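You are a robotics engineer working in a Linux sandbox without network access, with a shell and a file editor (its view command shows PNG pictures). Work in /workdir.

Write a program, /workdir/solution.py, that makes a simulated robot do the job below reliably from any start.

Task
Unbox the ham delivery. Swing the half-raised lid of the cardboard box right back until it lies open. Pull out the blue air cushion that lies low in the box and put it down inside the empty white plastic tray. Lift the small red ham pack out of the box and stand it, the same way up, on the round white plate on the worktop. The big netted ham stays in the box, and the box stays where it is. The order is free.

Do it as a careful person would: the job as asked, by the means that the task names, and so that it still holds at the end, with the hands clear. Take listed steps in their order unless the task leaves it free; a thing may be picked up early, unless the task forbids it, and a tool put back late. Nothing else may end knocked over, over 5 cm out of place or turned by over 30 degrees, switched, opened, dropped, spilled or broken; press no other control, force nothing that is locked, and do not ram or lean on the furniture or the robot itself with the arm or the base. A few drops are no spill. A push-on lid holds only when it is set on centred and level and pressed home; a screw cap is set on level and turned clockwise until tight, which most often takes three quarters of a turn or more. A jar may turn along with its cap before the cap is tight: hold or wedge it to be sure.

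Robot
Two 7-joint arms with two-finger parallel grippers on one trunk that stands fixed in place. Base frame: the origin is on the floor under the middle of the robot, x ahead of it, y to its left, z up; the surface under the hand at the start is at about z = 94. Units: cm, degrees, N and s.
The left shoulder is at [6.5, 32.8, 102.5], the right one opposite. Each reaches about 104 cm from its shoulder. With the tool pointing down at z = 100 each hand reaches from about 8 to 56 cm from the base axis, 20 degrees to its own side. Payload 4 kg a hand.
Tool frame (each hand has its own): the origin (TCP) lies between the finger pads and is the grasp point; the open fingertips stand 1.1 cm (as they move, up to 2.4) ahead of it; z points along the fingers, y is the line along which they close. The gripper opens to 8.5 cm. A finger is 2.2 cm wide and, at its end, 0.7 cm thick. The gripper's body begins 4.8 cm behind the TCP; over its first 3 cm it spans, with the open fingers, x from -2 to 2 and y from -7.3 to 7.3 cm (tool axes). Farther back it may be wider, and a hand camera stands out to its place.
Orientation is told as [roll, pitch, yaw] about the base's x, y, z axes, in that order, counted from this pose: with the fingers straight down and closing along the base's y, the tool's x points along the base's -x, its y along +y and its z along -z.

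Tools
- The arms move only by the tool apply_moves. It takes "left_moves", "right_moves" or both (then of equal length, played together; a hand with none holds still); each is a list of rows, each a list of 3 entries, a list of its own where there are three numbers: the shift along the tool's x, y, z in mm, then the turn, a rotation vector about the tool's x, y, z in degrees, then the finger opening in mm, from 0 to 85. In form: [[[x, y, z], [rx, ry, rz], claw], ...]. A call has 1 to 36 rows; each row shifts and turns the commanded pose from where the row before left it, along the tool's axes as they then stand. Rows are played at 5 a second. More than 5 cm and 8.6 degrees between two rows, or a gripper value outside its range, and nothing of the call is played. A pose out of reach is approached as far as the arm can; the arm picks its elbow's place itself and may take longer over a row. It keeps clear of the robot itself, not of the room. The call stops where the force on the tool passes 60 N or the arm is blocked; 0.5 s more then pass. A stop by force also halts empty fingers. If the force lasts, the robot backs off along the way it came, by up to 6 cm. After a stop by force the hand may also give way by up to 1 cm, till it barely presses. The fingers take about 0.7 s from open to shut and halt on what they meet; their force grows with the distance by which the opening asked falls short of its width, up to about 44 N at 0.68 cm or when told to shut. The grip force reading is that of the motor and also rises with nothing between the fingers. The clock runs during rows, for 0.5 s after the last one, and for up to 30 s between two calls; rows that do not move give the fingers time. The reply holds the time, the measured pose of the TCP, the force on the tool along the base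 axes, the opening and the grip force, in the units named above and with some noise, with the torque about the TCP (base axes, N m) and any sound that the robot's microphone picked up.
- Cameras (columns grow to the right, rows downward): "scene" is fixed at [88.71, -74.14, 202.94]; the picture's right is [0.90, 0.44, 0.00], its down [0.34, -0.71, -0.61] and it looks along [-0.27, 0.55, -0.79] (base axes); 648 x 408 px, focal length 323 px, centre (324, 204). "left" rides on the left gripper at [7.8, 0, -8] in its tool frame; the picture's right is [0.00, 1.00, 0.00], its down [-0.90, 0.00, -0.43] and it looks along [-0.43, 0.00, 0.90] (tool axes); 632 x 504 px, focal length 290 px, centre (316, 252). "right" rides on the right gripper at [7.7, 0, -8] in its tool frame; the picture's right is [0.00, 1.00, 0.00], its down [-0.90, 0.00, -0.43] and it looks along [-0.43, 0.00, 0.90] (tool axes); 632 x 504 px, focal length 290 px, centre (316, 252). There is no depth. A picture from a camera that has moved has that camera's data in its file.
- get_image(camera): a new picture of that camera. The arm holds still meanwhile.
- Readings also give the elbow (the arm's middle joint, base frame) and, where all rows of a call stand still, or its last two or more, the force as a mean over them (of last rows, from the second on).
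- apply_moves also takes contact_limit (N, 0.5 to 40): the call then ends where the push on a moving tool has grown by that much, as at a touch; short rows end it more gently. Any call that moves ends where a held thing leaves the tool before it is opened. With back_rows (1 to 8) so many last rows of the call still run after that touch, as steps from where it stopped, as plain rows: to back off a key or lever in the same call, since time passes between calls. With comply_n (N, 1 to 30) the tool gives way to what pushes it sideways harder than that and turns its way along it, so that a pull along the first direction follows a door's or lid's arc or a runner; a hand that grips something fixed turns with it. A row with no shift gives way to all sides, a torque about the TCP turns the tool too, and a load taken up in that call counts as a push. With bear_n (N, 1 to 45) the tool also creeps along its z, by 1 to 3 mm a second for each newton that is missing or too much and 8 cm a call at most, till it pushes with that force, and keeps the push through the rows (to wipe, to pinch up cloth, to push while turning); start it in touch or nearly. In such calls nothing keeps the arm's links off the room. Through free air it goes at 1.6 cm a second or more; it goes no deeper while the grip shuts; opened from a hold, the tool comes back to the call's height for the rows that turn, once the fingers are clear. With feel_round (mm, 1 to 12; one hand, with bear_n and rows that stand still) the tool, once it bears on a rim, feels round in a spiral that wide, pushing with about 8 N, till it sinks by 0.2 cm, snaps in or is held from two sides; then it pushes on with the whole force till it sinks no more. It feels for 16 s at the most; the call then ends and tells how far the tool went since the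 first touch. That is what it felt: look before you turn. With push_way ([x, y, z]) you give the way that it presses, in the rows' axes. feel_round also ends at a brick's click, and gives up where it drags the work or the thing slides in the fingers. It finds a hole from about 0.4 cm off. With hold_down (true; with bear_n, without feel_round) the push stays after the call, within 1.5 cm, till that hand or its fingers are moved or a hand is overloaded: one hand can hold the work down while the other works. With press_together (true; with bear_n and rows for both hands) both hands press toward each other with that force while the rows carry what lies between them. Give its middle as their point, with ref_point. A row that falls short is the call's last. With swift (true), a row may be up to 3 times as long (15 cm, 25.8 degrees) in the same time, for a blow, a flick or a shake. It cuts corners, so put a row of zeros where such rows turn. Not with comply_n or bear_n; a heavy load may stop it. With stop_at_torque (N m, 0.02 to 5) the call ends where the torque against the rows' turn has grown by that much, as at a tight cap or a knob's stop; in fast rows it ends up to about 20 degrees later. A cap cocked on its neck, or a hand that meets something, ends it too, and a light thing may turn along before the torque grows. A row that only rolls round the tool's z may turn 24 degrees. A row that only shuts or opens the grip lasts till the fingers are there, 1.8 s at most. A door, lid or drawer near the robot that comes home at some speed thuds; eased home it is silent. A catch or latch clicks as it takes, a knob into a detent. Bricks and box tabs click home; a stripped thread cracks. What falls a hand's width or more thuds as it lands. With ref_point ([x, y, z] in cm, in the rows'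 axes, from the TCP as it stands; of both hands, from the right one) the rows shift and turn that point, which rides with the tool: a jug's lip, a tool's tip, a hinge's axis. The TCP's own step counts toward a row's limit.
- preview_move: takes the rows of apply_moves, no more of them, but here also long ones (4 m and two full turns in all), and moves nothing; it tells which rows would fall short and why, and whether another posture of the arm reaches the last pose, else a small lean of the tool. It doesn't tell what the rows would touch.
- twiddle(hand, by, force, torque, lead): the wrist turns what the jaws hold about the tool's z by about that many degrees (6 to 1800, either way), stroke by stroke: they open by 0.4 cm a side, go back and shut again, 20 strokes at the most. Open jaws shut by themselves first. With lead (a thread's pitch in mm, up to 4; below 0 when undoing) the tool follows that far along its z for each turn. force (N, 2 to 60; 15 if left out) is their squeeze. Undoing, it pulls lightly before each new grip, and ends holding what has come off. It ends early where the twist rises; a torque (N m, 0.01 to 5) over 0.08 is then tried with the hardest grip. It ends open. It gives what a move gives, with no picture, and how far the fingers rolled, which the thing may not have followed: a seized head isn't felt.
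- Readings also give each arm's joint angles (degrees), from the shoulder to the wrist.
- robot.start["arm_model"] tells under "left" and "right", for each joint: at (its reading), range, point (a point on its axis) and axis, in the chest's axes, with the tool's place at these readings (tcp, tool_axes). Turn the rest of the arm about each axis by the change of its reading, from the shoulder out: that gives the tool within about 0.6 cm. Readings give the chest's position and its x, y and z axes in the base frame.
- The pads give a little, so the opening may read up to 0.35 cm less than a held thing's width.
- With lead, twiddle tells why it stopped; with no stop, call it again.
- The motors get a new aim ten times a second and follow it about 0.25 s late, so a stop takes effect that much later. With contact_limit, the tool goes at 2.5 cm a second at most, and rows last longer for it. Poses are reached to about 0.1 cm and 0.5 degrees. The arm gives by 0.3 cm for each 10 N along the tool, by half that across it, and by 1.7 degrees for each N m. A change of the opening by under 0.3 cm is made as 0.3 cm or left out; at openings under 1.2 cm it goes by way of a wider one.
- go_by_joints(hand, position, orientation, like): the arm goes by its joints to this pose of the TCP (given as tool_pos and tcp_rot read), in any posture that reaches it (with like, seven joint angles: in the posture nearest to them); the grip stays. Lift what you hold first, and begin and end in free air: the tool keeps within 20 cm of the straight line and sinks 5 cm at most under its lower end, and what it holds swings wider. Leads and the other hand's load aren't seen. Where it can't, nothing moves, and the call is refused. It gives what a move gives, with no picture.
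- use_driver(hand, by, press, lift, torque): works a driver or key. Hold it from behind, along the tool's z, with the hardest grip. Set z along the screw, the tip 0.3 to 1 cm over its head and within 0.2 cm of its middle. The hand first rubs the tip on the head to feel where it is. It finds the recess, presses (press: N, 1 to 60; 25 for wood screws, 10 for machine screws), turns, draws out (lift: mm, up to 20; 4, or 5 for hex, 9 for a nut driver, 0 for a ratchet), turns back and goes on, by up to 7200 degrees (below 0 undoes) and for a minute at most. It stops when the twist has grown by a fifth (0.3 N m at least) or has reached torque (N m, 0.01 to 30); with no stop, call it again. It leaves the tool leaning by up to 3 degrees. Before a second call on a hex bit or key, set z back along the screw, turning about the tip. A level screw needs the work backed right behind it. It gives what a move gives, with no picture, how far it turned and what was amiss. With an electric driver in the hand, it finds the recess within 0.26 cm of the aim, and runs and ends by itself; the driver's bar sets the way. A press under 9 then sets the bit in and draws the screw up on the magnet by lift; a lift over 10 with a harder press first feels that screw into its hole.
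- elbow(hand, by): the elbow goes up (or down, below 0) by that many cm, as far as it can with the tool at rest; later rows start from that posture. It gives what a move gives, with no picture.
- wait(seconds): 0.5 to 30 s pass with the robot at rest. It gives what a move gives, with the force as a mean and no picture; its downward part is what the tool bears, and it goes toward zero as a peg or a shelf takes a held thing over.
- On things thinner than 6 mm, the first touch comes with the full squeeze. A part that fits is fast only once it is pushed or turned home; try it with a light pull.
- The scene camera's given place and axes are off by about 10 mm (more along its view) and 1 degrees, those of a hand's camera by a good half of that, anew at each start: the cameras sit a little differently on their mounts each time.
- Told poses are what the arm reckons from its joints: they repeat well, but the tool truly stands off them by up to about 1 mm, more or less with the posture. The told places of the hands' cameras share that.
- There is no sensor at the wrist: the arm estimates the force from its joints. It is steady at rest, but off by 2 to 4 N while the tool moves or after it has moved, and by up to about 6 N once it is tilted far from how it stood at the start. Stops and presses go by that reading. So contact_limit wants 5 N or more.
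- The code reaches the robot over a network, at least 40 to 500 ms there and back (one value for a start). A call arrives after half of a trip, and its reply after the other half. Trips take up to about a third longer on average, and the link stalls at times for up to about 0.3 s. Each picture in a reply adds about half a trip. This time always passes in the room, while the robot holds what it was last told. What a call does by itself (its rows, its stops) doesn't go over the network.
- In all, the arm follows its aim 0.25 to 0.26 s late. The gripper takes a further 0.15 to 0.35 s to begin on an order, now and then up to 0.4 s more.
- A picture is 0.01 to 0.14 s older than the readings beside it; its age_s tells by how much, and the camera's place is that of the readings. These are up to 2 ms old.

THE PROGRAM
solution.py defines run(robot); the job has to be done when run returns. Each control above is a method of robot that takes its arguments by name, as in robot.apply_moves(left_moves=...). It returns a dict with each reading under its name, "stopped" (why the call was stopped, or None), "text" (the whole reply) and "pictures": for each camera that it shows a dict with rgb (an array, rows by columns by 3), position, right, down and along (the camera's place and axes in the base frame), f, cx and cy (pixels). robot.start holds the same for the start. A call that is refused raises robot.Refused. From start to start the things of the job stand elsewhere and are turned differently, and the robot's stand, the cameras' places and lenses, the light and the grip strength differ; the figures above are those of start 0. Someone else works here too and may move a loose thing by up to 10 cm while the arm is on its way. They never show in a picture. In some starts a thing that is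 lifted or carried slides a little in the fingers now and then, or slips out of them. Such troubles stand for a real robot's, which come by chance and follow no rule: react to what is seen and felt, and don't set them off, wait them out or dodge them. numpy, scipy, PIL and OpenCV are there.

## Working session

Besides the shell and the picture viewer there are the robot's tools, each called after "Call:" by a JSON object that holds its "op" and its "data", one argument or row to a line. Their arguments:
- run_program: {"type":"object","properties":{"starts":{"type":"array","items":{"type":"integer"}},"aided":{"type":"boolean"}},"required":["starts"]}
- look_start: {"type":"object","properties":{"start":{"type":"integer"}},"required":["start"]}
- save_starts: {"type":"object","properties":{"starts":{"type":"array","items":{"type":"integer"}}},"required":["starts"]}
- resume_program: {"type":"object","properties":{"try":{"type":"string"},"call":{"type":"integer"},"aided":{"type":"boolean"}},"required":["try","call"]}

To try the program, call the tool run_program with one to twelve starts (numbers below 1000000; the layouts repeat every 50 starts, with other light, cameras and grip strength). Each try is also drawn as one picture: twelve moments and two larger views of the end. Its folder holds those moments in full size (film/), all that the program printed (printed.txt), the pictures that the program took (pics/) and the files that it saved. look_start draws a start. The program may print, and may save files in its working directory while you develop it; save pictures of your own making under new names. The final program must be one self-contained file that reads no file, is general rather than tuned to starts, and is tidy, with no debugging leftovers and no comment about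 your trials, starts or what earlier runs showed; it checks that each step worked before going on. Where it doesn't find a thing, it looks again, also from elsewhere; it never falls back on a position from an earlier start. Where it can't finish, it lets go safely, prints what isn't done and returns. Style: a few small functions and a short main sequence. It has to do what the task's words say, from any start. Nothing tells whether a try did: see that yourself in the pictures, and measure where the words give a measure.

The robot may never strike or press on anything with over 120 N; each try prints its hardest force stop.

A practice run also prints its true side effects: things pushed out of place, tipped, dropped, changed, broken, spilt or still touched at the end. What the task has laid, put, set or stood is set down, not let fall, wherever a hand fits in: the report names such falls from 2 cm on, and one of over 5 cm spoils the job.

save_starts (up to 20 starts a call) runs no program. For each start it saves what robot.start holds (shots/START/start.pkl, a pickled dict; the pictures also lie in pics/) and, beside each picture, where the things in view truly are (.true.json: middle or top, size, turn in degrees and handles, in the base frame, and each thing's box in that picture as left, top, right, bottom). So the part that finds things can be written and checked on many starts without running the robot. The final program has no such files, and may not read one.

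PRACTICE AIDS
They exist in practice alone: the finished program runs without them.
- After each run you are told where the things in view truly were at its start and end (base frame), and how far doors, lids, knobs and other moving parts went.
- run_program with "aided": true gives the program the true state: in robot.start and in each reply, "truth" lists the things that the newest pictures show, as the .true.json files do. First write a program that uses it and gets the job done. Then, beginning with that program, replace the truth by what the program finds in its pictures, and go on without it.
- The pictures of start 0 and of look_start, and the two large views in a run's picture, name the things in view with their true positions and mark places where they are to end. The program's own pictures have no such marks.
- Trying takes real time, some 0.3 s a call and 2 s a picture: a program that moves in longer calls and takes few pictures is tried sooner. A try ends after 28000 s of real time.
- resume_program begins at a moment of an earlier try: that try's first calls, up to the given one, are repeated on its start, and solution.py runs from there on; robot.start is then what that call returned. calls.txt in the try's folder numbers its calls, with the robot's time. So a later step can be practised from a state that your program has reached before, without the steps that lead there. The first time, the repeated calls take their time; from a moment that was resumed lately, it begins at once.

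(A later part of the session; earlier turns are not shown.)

```bash
cd /workdir && ls && cat lib.py && cat x8.py && cat pics.py && cat tr.py && cat mont.py && cat pr.sh
```

```text
kin.py
lib.py
mont.py
pics
pics.py
pr.sh
runs
shots
solution.py
start0
tmp
tr.py
x1.py
x2.py
x3.py
x4.py
x5.py
x6.py
x7.py
x8.py
x9.py
import numpy as np, cv2
from scipy.spatial.transform import Rotation as Rot
DOWN = np.diag([-1.0, 1.0, -1.0])
def unit(v):
    v=np.asarray(v,float); return v/np.linalg.norm(v)
def frame(z, y):
    z=unit(z); y=np.asarray(y,float); y=unit(y-z*(y@z)); return np.column_stack([np.cross(y,z),y,z])
def turn(axis,deg): return Rot.from_rotvec(unit(axis)*deg,degrees=True).as_matrix()
def rpy(R): return Rot.from_matrix(R@DOWN).as_euler('xyz',degrees=True)
def of_rpy(*a): return Rot.from_euler('xyz',a,degrees=True).as_matrix()@DOWN
class Arm:
    def __init__(s,robot,hand):
        s.robot=robot; s.hand=hand; s.last=robot.start; s.claw=min(85,10*robot.start[hand+'_finger_gap'])
    def read(s,k): return s.last[f'{s.hand}_{k}']
    @property
    def p(s): return np.array(s.read('tool_pos'),float)
    @property
    def R(s): return of_rpy(*s.read('tcp_rot'))
    def rows(s,poses,step=3.5,deg=7):
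        p,R=s.p,s.R; rows=[]
        for q,Q in poses:
            q=np.asarray(q,float); Q=R if Q is None else Q
            rv=Rot.from_matrix(R.T@Q).as_rotvec(degrees=True)
            n=max(1,int(np.ceil(max(np.linalg.norm(q-p)/step,np.linalg.norm(rv)/deg))))
            d=(q-p)/n; dR=Rot.from_rotvec(rv/n,degrees=True).as_matrix()
            for _ in range(n):
                rows.append([(10*R.T@d).tolist(),(rv/n).tolist(),s.claw]); R=R@dR
            p,R=q,Q
        return rows
    def go(s,*poses,step=3.5,deg=7,**kw):
        rows=s.rows(poses,step,deg)
        for i in range(0,len(rows),36):
            s.last=s.robot.apply_moves(**{s.hand+'_moves':rows[i:i+36]},**kw)
            if s.last['stopped']: break
        s.log(poses[-1][0]); return s.last['stopped']
    def grip(s,mm,n=4):
        s.claw=mm; s.last=s.robot.apply_moves(**{s.hand+'_moves':[[[0,0,0],[0,0,0],mm]]*n}); s.log()
    def joints(s,p,R,like=None):
        kw={} if like is None else {'like':list(like)}
        s.last=s.robot.go_by_joints(hand=s.hand,position=list(map(float,p)),orientation=rpy(R).tolist(),**kw); s.log(p)
    def log(s,aim=None):
        extra=[l for l in s.last['text'].split('\n') if not l.startswith(('right joints','left joints','left_','right_','time','chest','pictures','truth'))]
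        print(f"t={s.last['time']} {s.hand[0]} p={s.read('tool_pos')} err={None if aim is None else round(float(np.linalg.norm(s.p-aim)),2)} r={s.read('tcp_rot')} F={s.read('wrist_force')} gap={s.read('finger_gap')}/{s.read('finger_force')} q={np.round(s.read('joint angles')).astype(int).tolist()}",' | '.join(extra)[:200])
def things(reply): return {t['name']:t for t in reply['truth']}
def show(robot,*names,cam='scene'):
    r=robot.get_image(camera=cam); T=things(r)
    for n in T:
        if any(k in n for k in names): print('   ',{k:v for k,v in T[n].items() if k in('name','centre','now','corners','top_z','yaw','tilt','foot_top_z')})
    return r
X,Y,Z=np.eye(3)
SH=np.array([6.5,-32.8,102.5])
def reachable(p,R,lim=71.5):
    d=p-31*R[:,2]-SH; n=np.linalg.norm(d)
    if n>lim: return False
    beta=np.degrees(np.arccos(np.clip((31.4**2+n*n-42.1**2)/(2*31.4*n),-1,1)))
    return np.degrees(np.arccos(d@R[:,2]/n))-beta<112
def lean(p,R,lim=71.5):
    p=np.array(p,float); ax=np.cross(p-SH,Z)
    for t in range(0,40):
        Q=turn(ax,t)@R
        if reachable(p,Q,lim): break
    return p,Q
def get(robot,name,cam='right'):
    for c in (cam,'scene'):
        T=things(robot.get_image(camera=c))
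        if name in T:
            print('   ',{k:v for k,v in T[name].items() if k in('name','centre','now','corners','yaw','tilt')}); return T[name]
import builtins
_out=[]
def print(*a): _out.append(" ".join(map(str,a)))
def run(robot):
    try: main(robot)
    finally: open("log.txt","w").write("\n".join(_out)+"\n")
def main(robot):
    T=things(robot.start)
    hx,hy,hz=T['far side flap']['pivot']
    A=Arm(robot,'right'); L=Arm(robot,'left')
    L.go(([27,45,118],None))
    A.joints([34,-45,124],of_rpy(0,0,-90),like=[-20,0,0,85,0,90,70]); robot.get_image(camera='right')
    A.go(([38,-30,124],turn(X,15)@turn(Y,-15)@of_rpy(0,0,-90))); robot.get_image(camera='right')
    def pose(a,r=19):
        a=np.radians(a); p=np.array([hx+14,hy-r*np.cos(a),hz+r*np.sin(a)])
        return p,frame([0.55,0.8,-0.3],[0,0,-1])
    A.go(([hx+2,hy-36,124],pose(0)[1])); robot.get_image(camera='right')
    A.claw=0
    A.go(pose(50),*[pose(a) for a in range(60,121,10)],step=2)
    A.go(pose(60)); get(robot,'box lid','scene')
    # cushion
    W=turn(X,30)@of_rpy(0,0,-90)
    for attempt in range(3):
        A.claw=45
        c=np.array(get(robot,'short air cushion','scene')['centre'])
        A.go(lean(c+[0,-5,22],W)); get(robot,'short air cushion')
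        A.go(lean(c+[2.5,-10,15],W))
        C=get(robot,'short air cushion'); c=np.array(C['centre'])
        if C['top_z']<106: print('FLAT'); break
        g=c+[2.3,-9.2,5.3]; R=turn(Y,8)@W
        A.go(lean(g-6*R[:,2],R))
        A.go(lean(g,R),step=1,contact_limit=8); R=A.R
        A.grip(0)
        if A.go(lean(g+[0.5,0,5],R),step=1): continue
        if A.go(lean(g+[-1,-1,18],W),step=1.5): continue
        get(robot,'short air cushion')
        for k in range(2):
            tr=get(robot,'cutlery tray')
            t=np.array(tr['centre']); yaw=(tr['yaw']+90)%180-90
            Rz=turn(Z,yaw); t[2]=98
            t=t+Rz@[4.3-9.2,0,0]
            def pose(a,dy,dz): return t+Rz@[0,dy,dz], Rz@turn(Y,5)@turn(Z,-90)@turn(Y,a)@R
            if A.go(lean(*pose(10+20*k,0,24-8*k)),step=2.5): break
            get(robot,'short air cushion')
        if A.last['stopped']: continue
        A.go(pose(55,-3,9),step=1.5)
        A.go(pose(55,-3.2,4.3),step=1,contact_limit=8); get(robot,'short air cushion')
        A.grip(40); get(robot,'short air cushion')
        A.go((A.p-6*A.R[:,2]+[0,0,1],None),step=1)
        A.go(lean(*pose(15,-6,18)))
        break
    W=of_rpy(0,0,-90); A.claw=85
    A.go(lean(np.array([50,-40,120]),turn(X,10)@turn(Y,-10)@W)); get(robot,'short air cushion'); get(robot,'cutlery tray')
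    # pack
    for attempt in range(3):
        A.claw=85
        P=get(robot,'small ham pack','scene'); p=np.array(P['centre'])
        if P['tilt']>10: print('TIPPED'); return
        A.go(lean(p+[-4,0,19],W)); robot.get_image(camera='right')
        for k in range(2):
            P=get(robot,'small ham pack'); p=np.array(P['centre']); R=turn(Z,P['yaw']%180-90)@W
            A.go(lean(p+[-1.5,0,10],R,73))
        P=get(robot,'small ham pack')
        g=p+[0,0,2]
        A.go(lean(g+[-.5,0,5],R,73),lean(g,R,73),step=1,contact_limit=8)
        A.grip(0); get(robot,'small ham pack')
        x=SH[0]+np.sqrt(71.5**2-33.5**2-(g[1]-SH[1])**2)
        if g[0]>x+1:
            g[0]=x
            A.go((g+[0,0,.2],None),step=1); A.grip(85); A.go((g,R),step=1); get(robot,'small ham pack'); A.grip(0)
        get(robot,'small ham pack')
        if A.go(lean(g+[0,0,3],R),step=1): continue
        get(robot,'small ham pack')
        if A.go(lean(g+[-1,0,10],R),lean(g+[-3,0,18],R),step=1.5): continue
        pl=np.array(get(robot,'side plate','scene')['centre'])
        if A.go(([pl[0],pl[1],g[2]+18],W),step=2.5): continue
        get(robot,'small ham pack')
        pl=np.array(get(robot,'side plate')['centre'])
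        if A.go(([pl[0],pl[1],g[2]+4],W),step=1.5): continue
        get(robot,'small ham pack');get(robot,'side plate')
        A.go(([pl[0],pl[1],g[2]-1.5],W),step=.3,contact_limit=6); get(robot,'small ham pack')
        A.grip(85)
        A.go((A.p+[0,0,14],None),step=1.5); get(robot,'small ham pack'); get(robot,'side plate')
        break
    print('END')
import json,glob,numpy as np,cv2
def load(f):
    p=json.load(open(f[:-4]+'.json')); p={k:np.array(v) if isinstance(v,list) else v for k,v in p.items()}
    p['rgb']=cv2.imread(f)[:,:,::-1].copy(); p['file']=f; return p
def proj(p,X):
    d=np.asarray(X,float)-p['position']; z=d@p['along']
    return np.stack([p['cx']+p['f']*(d@p['right'])/z,p['cy']+p['f']*(d@p['down'])/z],-1)
def ray(p,uv):
    d=p['along']+(uv[0]-p['cx'])/p['f']*p['right']+(uv[1]-p['cy'])/p['f']*p['down']; return d/np.linalg.norm(d)
def tri(obs):
    A=np.zeros((3,3));b=np.zeros(3)
    for p,uv in obs:
        d=ray(p,uv);M=np.eye(3)-np.outer(d,d);A+=M;b+=M@p['position']
    X=np.linalg.solve(A,b); return X.round(2),[round(float(np.linalg.norm(proj(p,X)-uv)),1) for p,uv in obs]
def onz(p,uv,z):
    d=ray(p,uv); return p['position']+d*(z-p['position'][2])/d[2]
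import json,pickle,sys
import numpy as np
def truth(i):
    d={}
    for c in ('left','right','scene'):
        for t in json.load(open(f'shots/{i}/pics/000_{c}.true.json'))['things']: d[t['name']]=t
    return d
def start(i): return pickle.load(open(f'shots/{i}/start.pkl','rb'))
if __name__=='__main__':
  N=range(20)
  names=sorted({n for i in N for n in truth(i)})
  print(names)
  for n in names:
    print(n)
    for i in N:
        t=truth(i).get(n)
        if t: print(' ',i,' '.join(f'{k}={v}' for k,v in t.items() if k not in('name','box','moves','shut_open')) )
  for i in N:
    s=start(i);p=s['pictures']
    print(i,p['scene']['position'],p['scene']['f'],p['right']['f'],p['right']['position'],s['right_tool_pos'],s['right_joint angles'],s['left_joint angles'],s['chest position'])
import sys
from PIL import Image, ImageDraw
def mont(files,out,cols=3,scale=1,crop=None,labels=None):
    ims=[Image.open(f).convert('RGB') if isinstance(f,str) else f for f in files]
    if crop: ims=[i.crop(crop) for i in ims]
    ims=[i.resize((int(i.width*scale),int(i.height*scale)),Image.LANCZOS) for i in ims]
    w=max(i.width for i in ims);h=max(i.height for i in ims)
    rows=(len(ims)+cols-1)//cols
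    M=Image.new('RGB',(w*cols,h*rows))
    d=ImageDraw.Draw(M)
    for k,i in enumerate(ims):
        M.paste(i,(k%cols*w,k//cols*h))
        d.text((k%cols*w+3,k//cols*h+3),str(labels[k]) if labels else (files[k][-32:] if isinstance(files[k],str) else str(k)),fill=(255,255,0))
    M.save(out)
if __name__=='__main__':
    mont(sys.argv[4:],sys.argv[1],int(sys.argv[2]),float(sys.argv[3]))
#!/bin/bash
f=$(find runs/$1* -name log.txt | head -1); [ -z "$f" ] && f=$(ls runs/$1*/printed.txt)
sed "s/pics=\[\]//; s/'name': //; s/'//g; s/ el=\[[^]]*\]//; s/, /,/g; s/foot_top_z/z/; s/short air //; s/small ham //; s/the force on the tool changed.*/TOUCH/; s/right hand out of reach,approached as far as the arm can/REACH/; s/; the commanded.*//" $f | cut -c1-${2:-190}
```

```bash
cd /workdir && ls runs | tr '\n' ' '; echo; ls shots/0 shots/0/pics; cat shots/0/pics/*scene*.json; nproc; free -g
```

```text
002_start1 003_start1 004_start1 005_start1 006_start1 007_start0 008_start1 009_start0 010_start2 010_start3 010_start8 010_start9 011_start10 011_start11 011_start12 011_start4 011_start5 011_start6 011_start7 011_start8 012_start2 
shots/0:
pics
start.pkl

shots/0/pics:
000_left.json
000_left.png
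000_left.true.json
000_right.json
000_right.png
000_right.true.json
000_scene.json
000_scene.png
000_scene.true.json
{"position": [88.71, -74.14, 202.94], "right": [0.9003, 0.4352, 0.0], "down": [0.3435, -0.7105, -0.6141], "along": [-0.2673, 0.5529, -0.7892], "f": 322.8, "cx": 324.0, "cy": 204.0, "age_s": 0.113}{"time_s": 0.0, "things": [{"name": "box lid", "centre": [81.8, 6.6, 123.2], "handles": [[81.8, 2.1, 135.9]], "moves": "turns", "axis": [-1.0, 0.0, 0.0], "pivot": [-100.0, 11.8, 108.5], "now": 70.6, "shut_open": [0.0, 197.0], "box": [314, 123, 514, 223]}, {"name": "small ham pack", "centre": [71.8, -13.6, 100.0], "size": [8.8, 7.3, 11.2], "yaw": 90.0, "tilt": 0, "foot_top_z": [94.3, 105.6], "box": [335, 229, 356, 250]}, {"name": "side plate", "centre": [37.0, -2.5, 95.0], "size": [20.0, 19.7, 2.0], "yaw": 91.0, "tilt": 0, "foot_top_z": [94.0, 96.0], "box": [258, 181, 304, 217]}, {"name": "short air cushion", "centre": [55.0, -3.5, 100.1], "corners": [[52.6, 9.8, 94.6], [52.9, -15.8, 94.6], [58.7, -16.5, 108.7], [57.5, 8.9, 106.6]], "top_z": 110.9, "box": [303, 179, 336, 229]}, {"name": "cutlery tray", "centre": [55.3, -43.7, 96.0], "size": [40.0, 22.6, 4.0], "yaw": 7.0, "tilt": 0, "foot_top_z": [94.0, 98.0], "box": [195, 253, 330, 354]}, {"name": "far side flap", "centre": [49.8, 1.3, 120.8], "moves": "turns", "axis": [0.0, 0.33, -0.94], "pivot": [51.9, 11.8, 108.5], "now": 19.5, "shut_open": [0.0, 80.0], "box": [293, 126, 328, 185]}, {"name": "far tuck tab", "centre": [48.8, -5.8, 139.3], "moves": "turns", "axis": [0.0, 0.66, -0.75], "pivot": [50.8, 1.4, 137.9], "now": 24.0, "shut_open": [0.0, 80.0], "box": [286, 112, 313, 148]}]}2
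               total        used        free      shared  buff/cache   available
Mem:               3           0           3           0           0           3
Swap:              0           0           0
```

```bash
cd /workdir && python3 mont.py tmp/a.png 3 0.9 $(for i in 0 1 2 3 4 5 6 7 8 9 10 11; do echo shots/$i/pics/000_scene.png; done); ls runs/011_start4/pics | grep png | tr '\n' ' '
```

```text
000_left.png 000_right.png 000_scene.png 004_right.png 006_right.png 009_right.png 013_scene.png 014_scene.png 016_right.png 019_right.png 026_right.png 027_right.png 030_right.png 031_right.png 034_right.png 037_right.png 040_right.png 045_right.png 046_right.png 047_scene.png 049_right.png 050_right.png 052_right.png 055_right.png 059_right.png 064_right.png 066_right.png 069_scene.png 071_right.png 072_right.png 074_right.png 077_right.png 081_right.png 082_right.png 084_right.png 086_scene.png 088_right.png 089_right.png 092_right.png 093_right.png 095_right.png 099_right.png 100_right.png 
```

View /workdir/tmp/a.png

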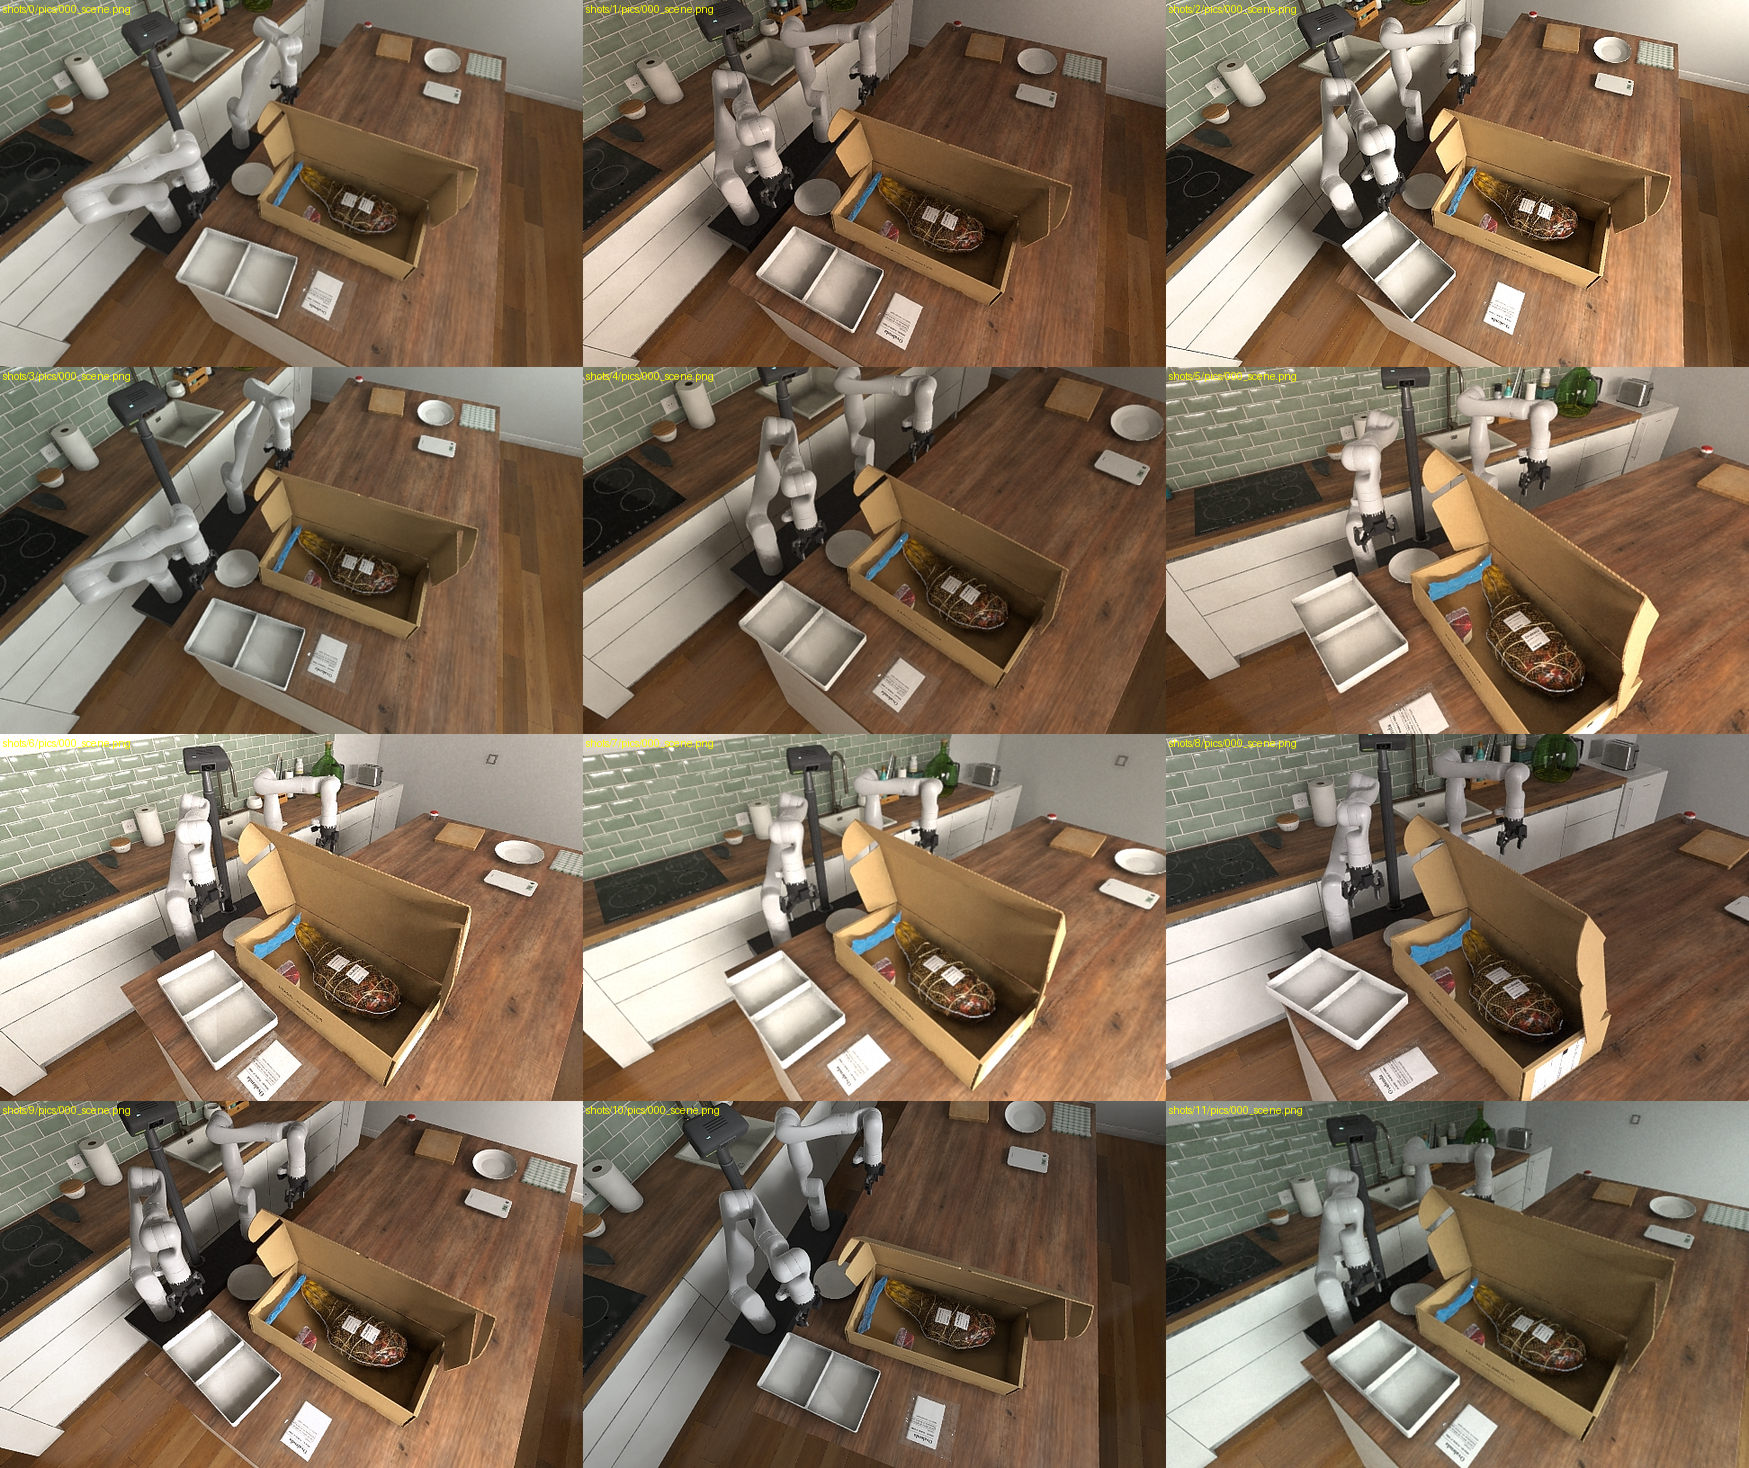

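```bash
cd /workdir && d=runs/011_start4/pics; python3 mont.py tmp/a.png 4 0.72 $d/000_right.png $d/004_right.png $d/006_right.png $d/009_right.png $d/016_right.png $d/019_right.png $d/026_right.png $d/030_right.png $d/045_right.png $d/049_right.png $d/050_right.png $d/052_right.png $d/055_right.png $d/088_right.png $d/092_right.png $d/099_right.png
```

```text
(no output)
```

View /workdir/tmp/a.png

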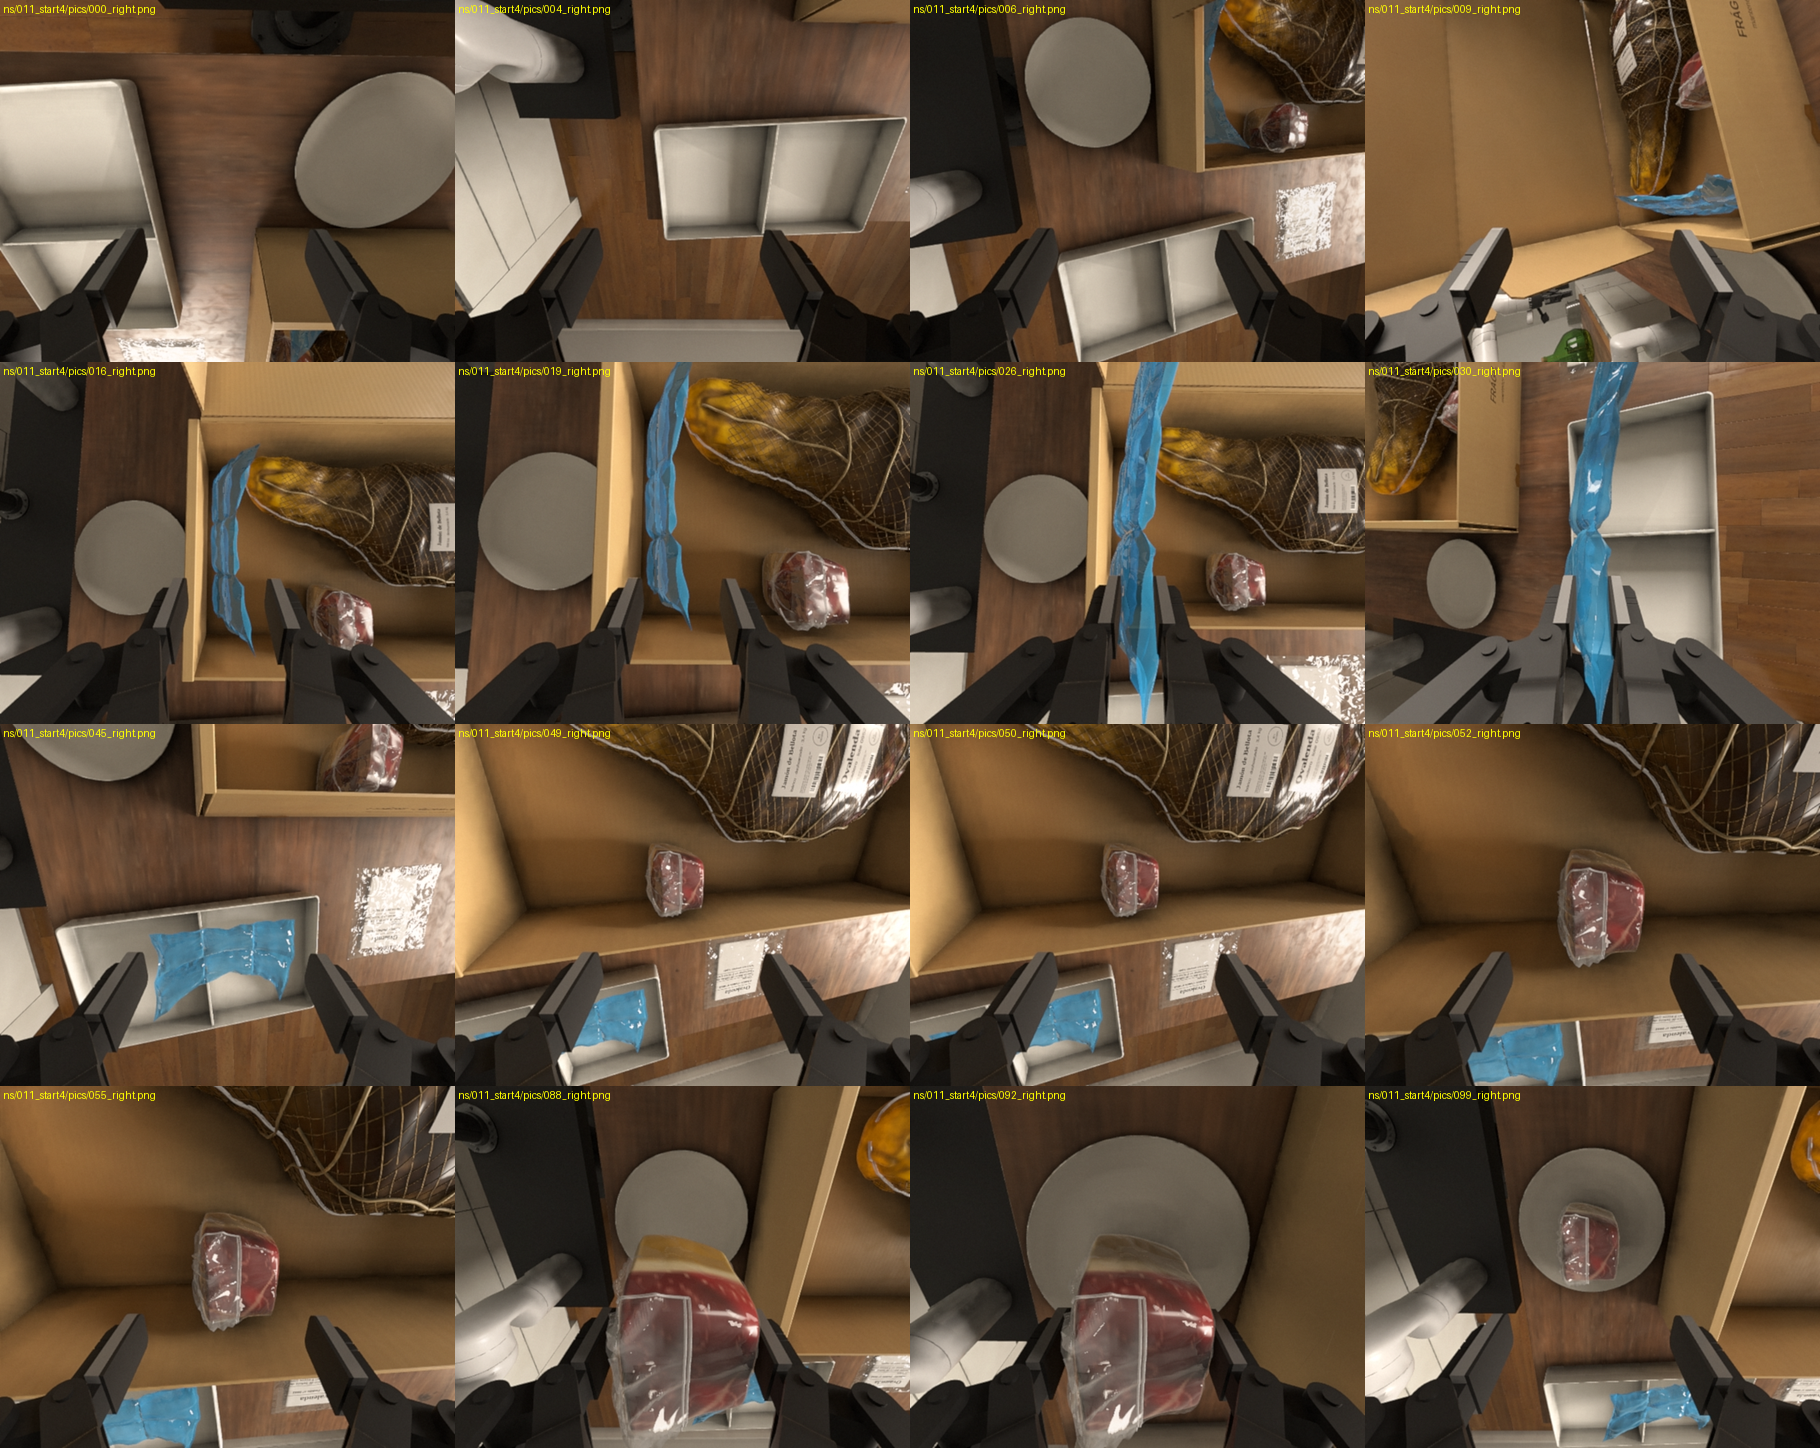

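View /workdir/start0/pics/000_scene.png

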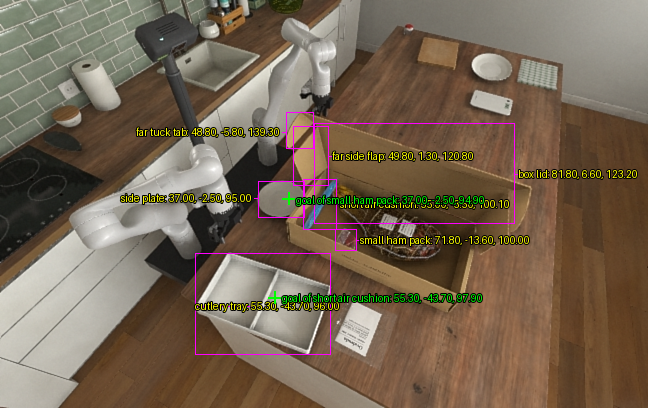

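```bash
cd /workdir && ls runs/011_start4 runs/011_start4/film; ./pr.sh 011_start6 170 | tail -62
```

```text
runs/011_start4:
calls.txt
film
film.png
log.txt
pics
printed.txt
solution.py

runs/011_start4/film:
00_0s.png
01_23s.png
02_32s.png
03_39s.png
04_51s.png
05_62s.png
06_79s.png
07_91s.png
08_97s.png
09_109s.png
10_121s.png
11_132s.png
    {cutlery tray,centre: [58.1,-49.9,96.0],yaw: -5.0,tilt: 0}
t=52.2 r p=[53.14,-49.43,122.03] err=0.09 r=[-19.5,23.5,165.2] F=[-1.2,0.4,-0.7] gap=1.95/23.1 q=[-49,14,-19,66,-21,83,20] 
    {cushion,centre: [62.0,-48.9,115.5],corners: [[49.4,-50.8,125.6],[72.5,-57.3,123.5],[74.7,-48.7,108.3],[50.1,-43.1,112.3]]}
    {cutlery tray,centre: [58.1,-49.9,96.0],yaw: -5.0,tilt: 0}
t=54.2 r p=[53.21,-49.44,114.0] err=0.03 r=[-40.1,18.3,156.2] F=[-1.8,0.4,0.0] gap=1.95/22.8 q=[-60,22,-22,80,-36,78,29] 
    {cushion,centre: [62.2,-47.2,108.1],corners: [[49.3,-51.9,116.7],[72.2,-58.2,112.7],[75.0,-45.1,101.4],[50.5,-40.2,106.9]]}
t=56.3 r p=[52.93,-52.49,107.05] err=0.06 r=[-63.6,8.8,148.5] F=[0.5,0.5,-1.4] gap=1.95/22.9 q=[-68,39,-24,83,-48,82,38] 
t=58.9 r p=[52.96,-52.69,102.2] err=0.11 r=[-63.7,8.3,148.5] F=[-1.3,-0.1,-1.0] gap=1.95/22.4 q=[-67,43,-23,86,-48,78,43] 
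    {cushion,centre: [62.4,-48.5,98.6],corners: [[48.8,-55.9,103.5],[71.8,-60.9,98.5],[75.9,-44.2,95.1],[51.0,-41.1,100.1]]}
t=61.2 r p=[52.94,-52.7,102.22] err=None r=[-63.7,8.3,148.4] F=[-1.4,-0.1,-0.9] gap=3.97/0.0 q=[-68,43,-23,86,-48,78,43] 
    {cushion,centre: [62.2,-48.5,98.1],corners: [[48.3,-55.8,101.8],[71.2,-61.2,97.5],[75.8,-44.5,95.1],[50.9,-40.9,99.7]]}
t=63.5 r p=[49.73,-57.03,105.89] err=0.09 r=[-63.6,8.4,148.4] F=[-1.1,0.5,-1.6] gap=3.97/0.1 q=[-72,42,-22,79,-46,87,39] 
t=65.4 r p=[52.77,-55.53,116.0] err=0.11 r=[-24.9,22.3,163.0] F=[0.2,0.4,-1.5] gap=3.97/0.0 q=[-56,21,-18,70,-25,81,30] 
t=69.2 r p=[50.02,-39.88,119.93] err=0.14 r=[10.0,9.7,-90.1] F=[0.4,0.2,-0.2] gap=8.51/0.0 q=[-41,16,-36,64,-1,94,96] 
    {cushion,centre: [62.5,-48.5,97.4],corners: [[48.3,-55.7,99.1],[71.3,-61.2,96.0],[76.4,-44.5,95.5],[51.3,-40.7,98.9]]}
    {cutlery tray,centre: [58.1,-49.9,96.0],yaw: -5.0,tilt: 0}
    {pack,centre: [71.8,-28.6,100.0],yaw: 90.0,tilt: 0}
t=72.0 r p=[67.84,-28.6,118.99] err=0.04 r=[13.7,1.0,-90.0] F=[-1.0,0.7,0.1] gap=8.51/0.1 q=[-3,41,-30,24,23,104,80] 
    {pack,centre: [71.8,-28.6,100.0],yaw: 90.0,tilt: 0}
t=73.9 r p=[70.32,-28.65,109.99] err=0.05 r=[4.5,0.3,-90.1] F=[-0.2,-1.5,0.1] gap=8.51/0.0 q=[1,53,-27,14,24,110,82] 
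    {pack,centre: [71.8,-28.6,100.0],yaw: 90.0,tilt: 0}
t=75.0 r p=[70.34,-28.52,110.12] err=0.15 r=[3.9,0.4,-89.5] F=[-0.5,-1.1,0.1] gap=8.51/0.0 q=[2,56,-27,8,25,113,84] 
    {pack,centre: [71.8,-28.6,100.0],yaw: 90.0,tilt: 0}
t=79.3 r p=[71.73,-28.7,101.97] err=0.13 r=[-0.1,-0.1,-90.2] F=[-0.5,0.3,0.9] gap=8.51/0.1 q=[0,59,-27,17,24,105,82] 
t=81.4 r p=[71.76,-28.69,101.97] err=None r=[-0.1,-0.1,-90.2] F=[1.3,0.8,0.0] gap=7.12/22.9 q=[0,59,-27,17,24,105,82] 
    {pack,centre: [71.8,-28.6,100.0],yaw: 90.0,tilt: 0}
t=82.9 r p=[69.6,-28.61,102.05] err=0.17 r=[-0.2,-0.1,-90.2] F=[0.8,-0.4,-2.3] gap=7.12/22.6 q=[-3,53,-28,31,22,99,78] 
t=84.8 r p=[69.61,-28.58,102.14] err=None r=[-0.2,-0.1,-90.2] F=[-0.3,-0.1,0.0] gap=8.51/0.0 q=[-3,53,-28,31,22,99,79] 
t=85.7 r p=[69.46,-28.59,102.03] err=0.07 r=[-0.2,-0.1,-90.2] F=[-0.1,-0.4,0.2] gap=8.51/0.1 q=[-3,53,-28,32,22,99,78] 
    {pack,centre: [69.6,-28.5,100.0],yaw: 90.0,tilt: 0}
t=87.8 r p=[69.45,-28.61,102.08] err=None r=[-0.1,0.1,-90.3] F=[0.9,-0.5,0.6] gap=7.12/22.8 q=[-3,53,-28,32,22,98,78] 
    {pack,centre: [69.5,-28.5,100.0],yaw: 90.0,tilt: 0}
t=89.7 r p=[69.49,-28.54,105.1] err=0.12 r=[0.3,0.1,-89.8] F=[-0.6,0.9,2.2] gap=6.11/22.6 q=[-1,53,-27,24,22,104,80] stopped in row 3 (right hand): the held thing left th
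    {pack,centre: [69.6,-29.3,100.0],yaw: 87.0,tilt: 0}
t=91.7 r p=[65.58,-29.3,118.93] err=0.07 r=[10.2,0.5,-90.1] F=[0.1,1.5,-1.0] gap=8.51/0.1 q=[-3,40,-28,25,21,107,80] 
    {pack,centre: [69.5,-29.3,100.0],yaw: 87.0,tilt: 0}
t=93.5 r p=[67.94,-29.28,110.1] err=0.12 r=[0.0,0.1,-92.9] F=[-0.8,0.1,1.5] gap=8.51/0.0 q=[1,54,-25,13,22,115,81] 
    {pack,centre: [69.5,-29.3,100.0],yaw: 87.0,tilt: 0}
t=94.6 r p=[68.09,-29.27,109.98] err=0.1 r=[0.0,0.0,-92.9] F=[-0.4,0.1,0.5] gap=8.51/0.1 q=[1,54,-25,11,22,115,81] 
    {pack,centre: [69.5,-29.3,100.0],yaw: 87.0,tilt: 0}
t=98.7 r p=[69.42,-29.41,101.9] err=0.17 r=[-0.1,0.0,-92.9] F=[0.0,0.2,-0.1] gap=8.51/0.0 q=[-4,52,-26,33,20,98,77] 
t=100.6 r p=[69.43,-29.42,101.95] err=None r=[0.0,0.0,-92.9] F=[0.2,0.1,0.3] gap=7.12/22.3 q=[-4,52,-26,33,20,98,77] 
    {pack,centre: [69.5,-29.3,100.0],yaw: 87.0,tilt: 0}
    {pack,centre: [69.5,-29.3,100.0],yaw: 87.0,tilt: 0}
t=102.5 r p=[69.51,-29.29,105.0] err=0.01 r=[0.0,0.1,-92.9] F=[0.8,0.8,-3.4] gap=7.12/23.0 q=[-2,54,-25,24,20,105,78] 
    {pack,centre: [69.6,-29.1,103.0],yaw: 87.0,tilt: 0}
t=104.7 r p=[68.68,-29.26,111.11] err=9.15 r=[5.0,0.5,-93.3] F=[0.0,0.7,-0.7] gap=2.08/0.1 q=[-2,48,-25,24,20,105,78] stopped in row 5 (right hand): the held thing left t
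    {pack,centre: [69.9,-29.5,100.0],yaw: 85.0,tilt: 4}
t=106.2 r p=[65.89,-29.52,118.91] err=0.09 r=[10.9,0.6,-90.1] F=[-0.2,-0.2,-0.8] gap=7.92/0.0 q=[-3,40,-26,26,19,106,81] 
    {pack,centre: [69.9,-29.5,100.0],yaw: 85.0,tilt: 4}
t=108.2 r p=[68.4,-29.43,110.06] err=0.09 r=[1.3,0.2,-94.7] F=[0.5,0.3,0.8] gap=8.51/0.0 q=[0,52,-23,15,20,112,79] 
    {pack,centre: [69.9,-29.5,100.0],yaw: 85.0,tilt: 4}
t=109.3 r p=[68.36,-29.55,110.09] err=0.11 r=[0.8,0.2,-95.2] F=[-0.5,-0.4,0.9] gap=8.51/0.1 q=[1,54,-23,13,20,114,79] 
    {pack,centre: [69.9,-29.5,100.0],yaw: 85.0,tilt: 4}
t=113.5 r p=[69.89,-29.49,101.96] err=0.04 r=[0.0,-0.3,-95.1] F=[0.6,0.2,0.2] gap=8.51/0.1 q=[-2,53,-23,31,19,98,76] 
t=115.5 r p=[69.85,-29.48,102.0] err=None r=[0.1,-0.3,-95.1] F=[0.1,-0.2,-0.1] gap=7.07/23.2 q=[-2,53,-23,31,19,98,76] 
    {pack,centre: [69.9,-29.5,100.0],yaw: 85.0,tilt: 4}
    {pack,centre: [69.9,-29.5,100.0],yaw: 85.0,tilt: 4}
t=117.5 r p=[70.0,-29.52,104.9] err=0.14 r=[0.9,0.2,-95.1] F=[-0.3,0.8,-4.5] gap=7.07/22.4 q=[-2,53,-23,25,19,103,77] 
    {pack,centre: [70.1,-29.5,102.9],yaw: 85.0,tilt: 3}
t=119.3 r p=[68.94,-29.59,111.42] err=8.82 r=[6.2,1.0,-94.7] F=[-0.1,-0.6,-1.1] gap=3.36/1.8 q=[-2,47,-24,25,18,103,77] stopped in row 5 (right hand): the held thing left
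END
```

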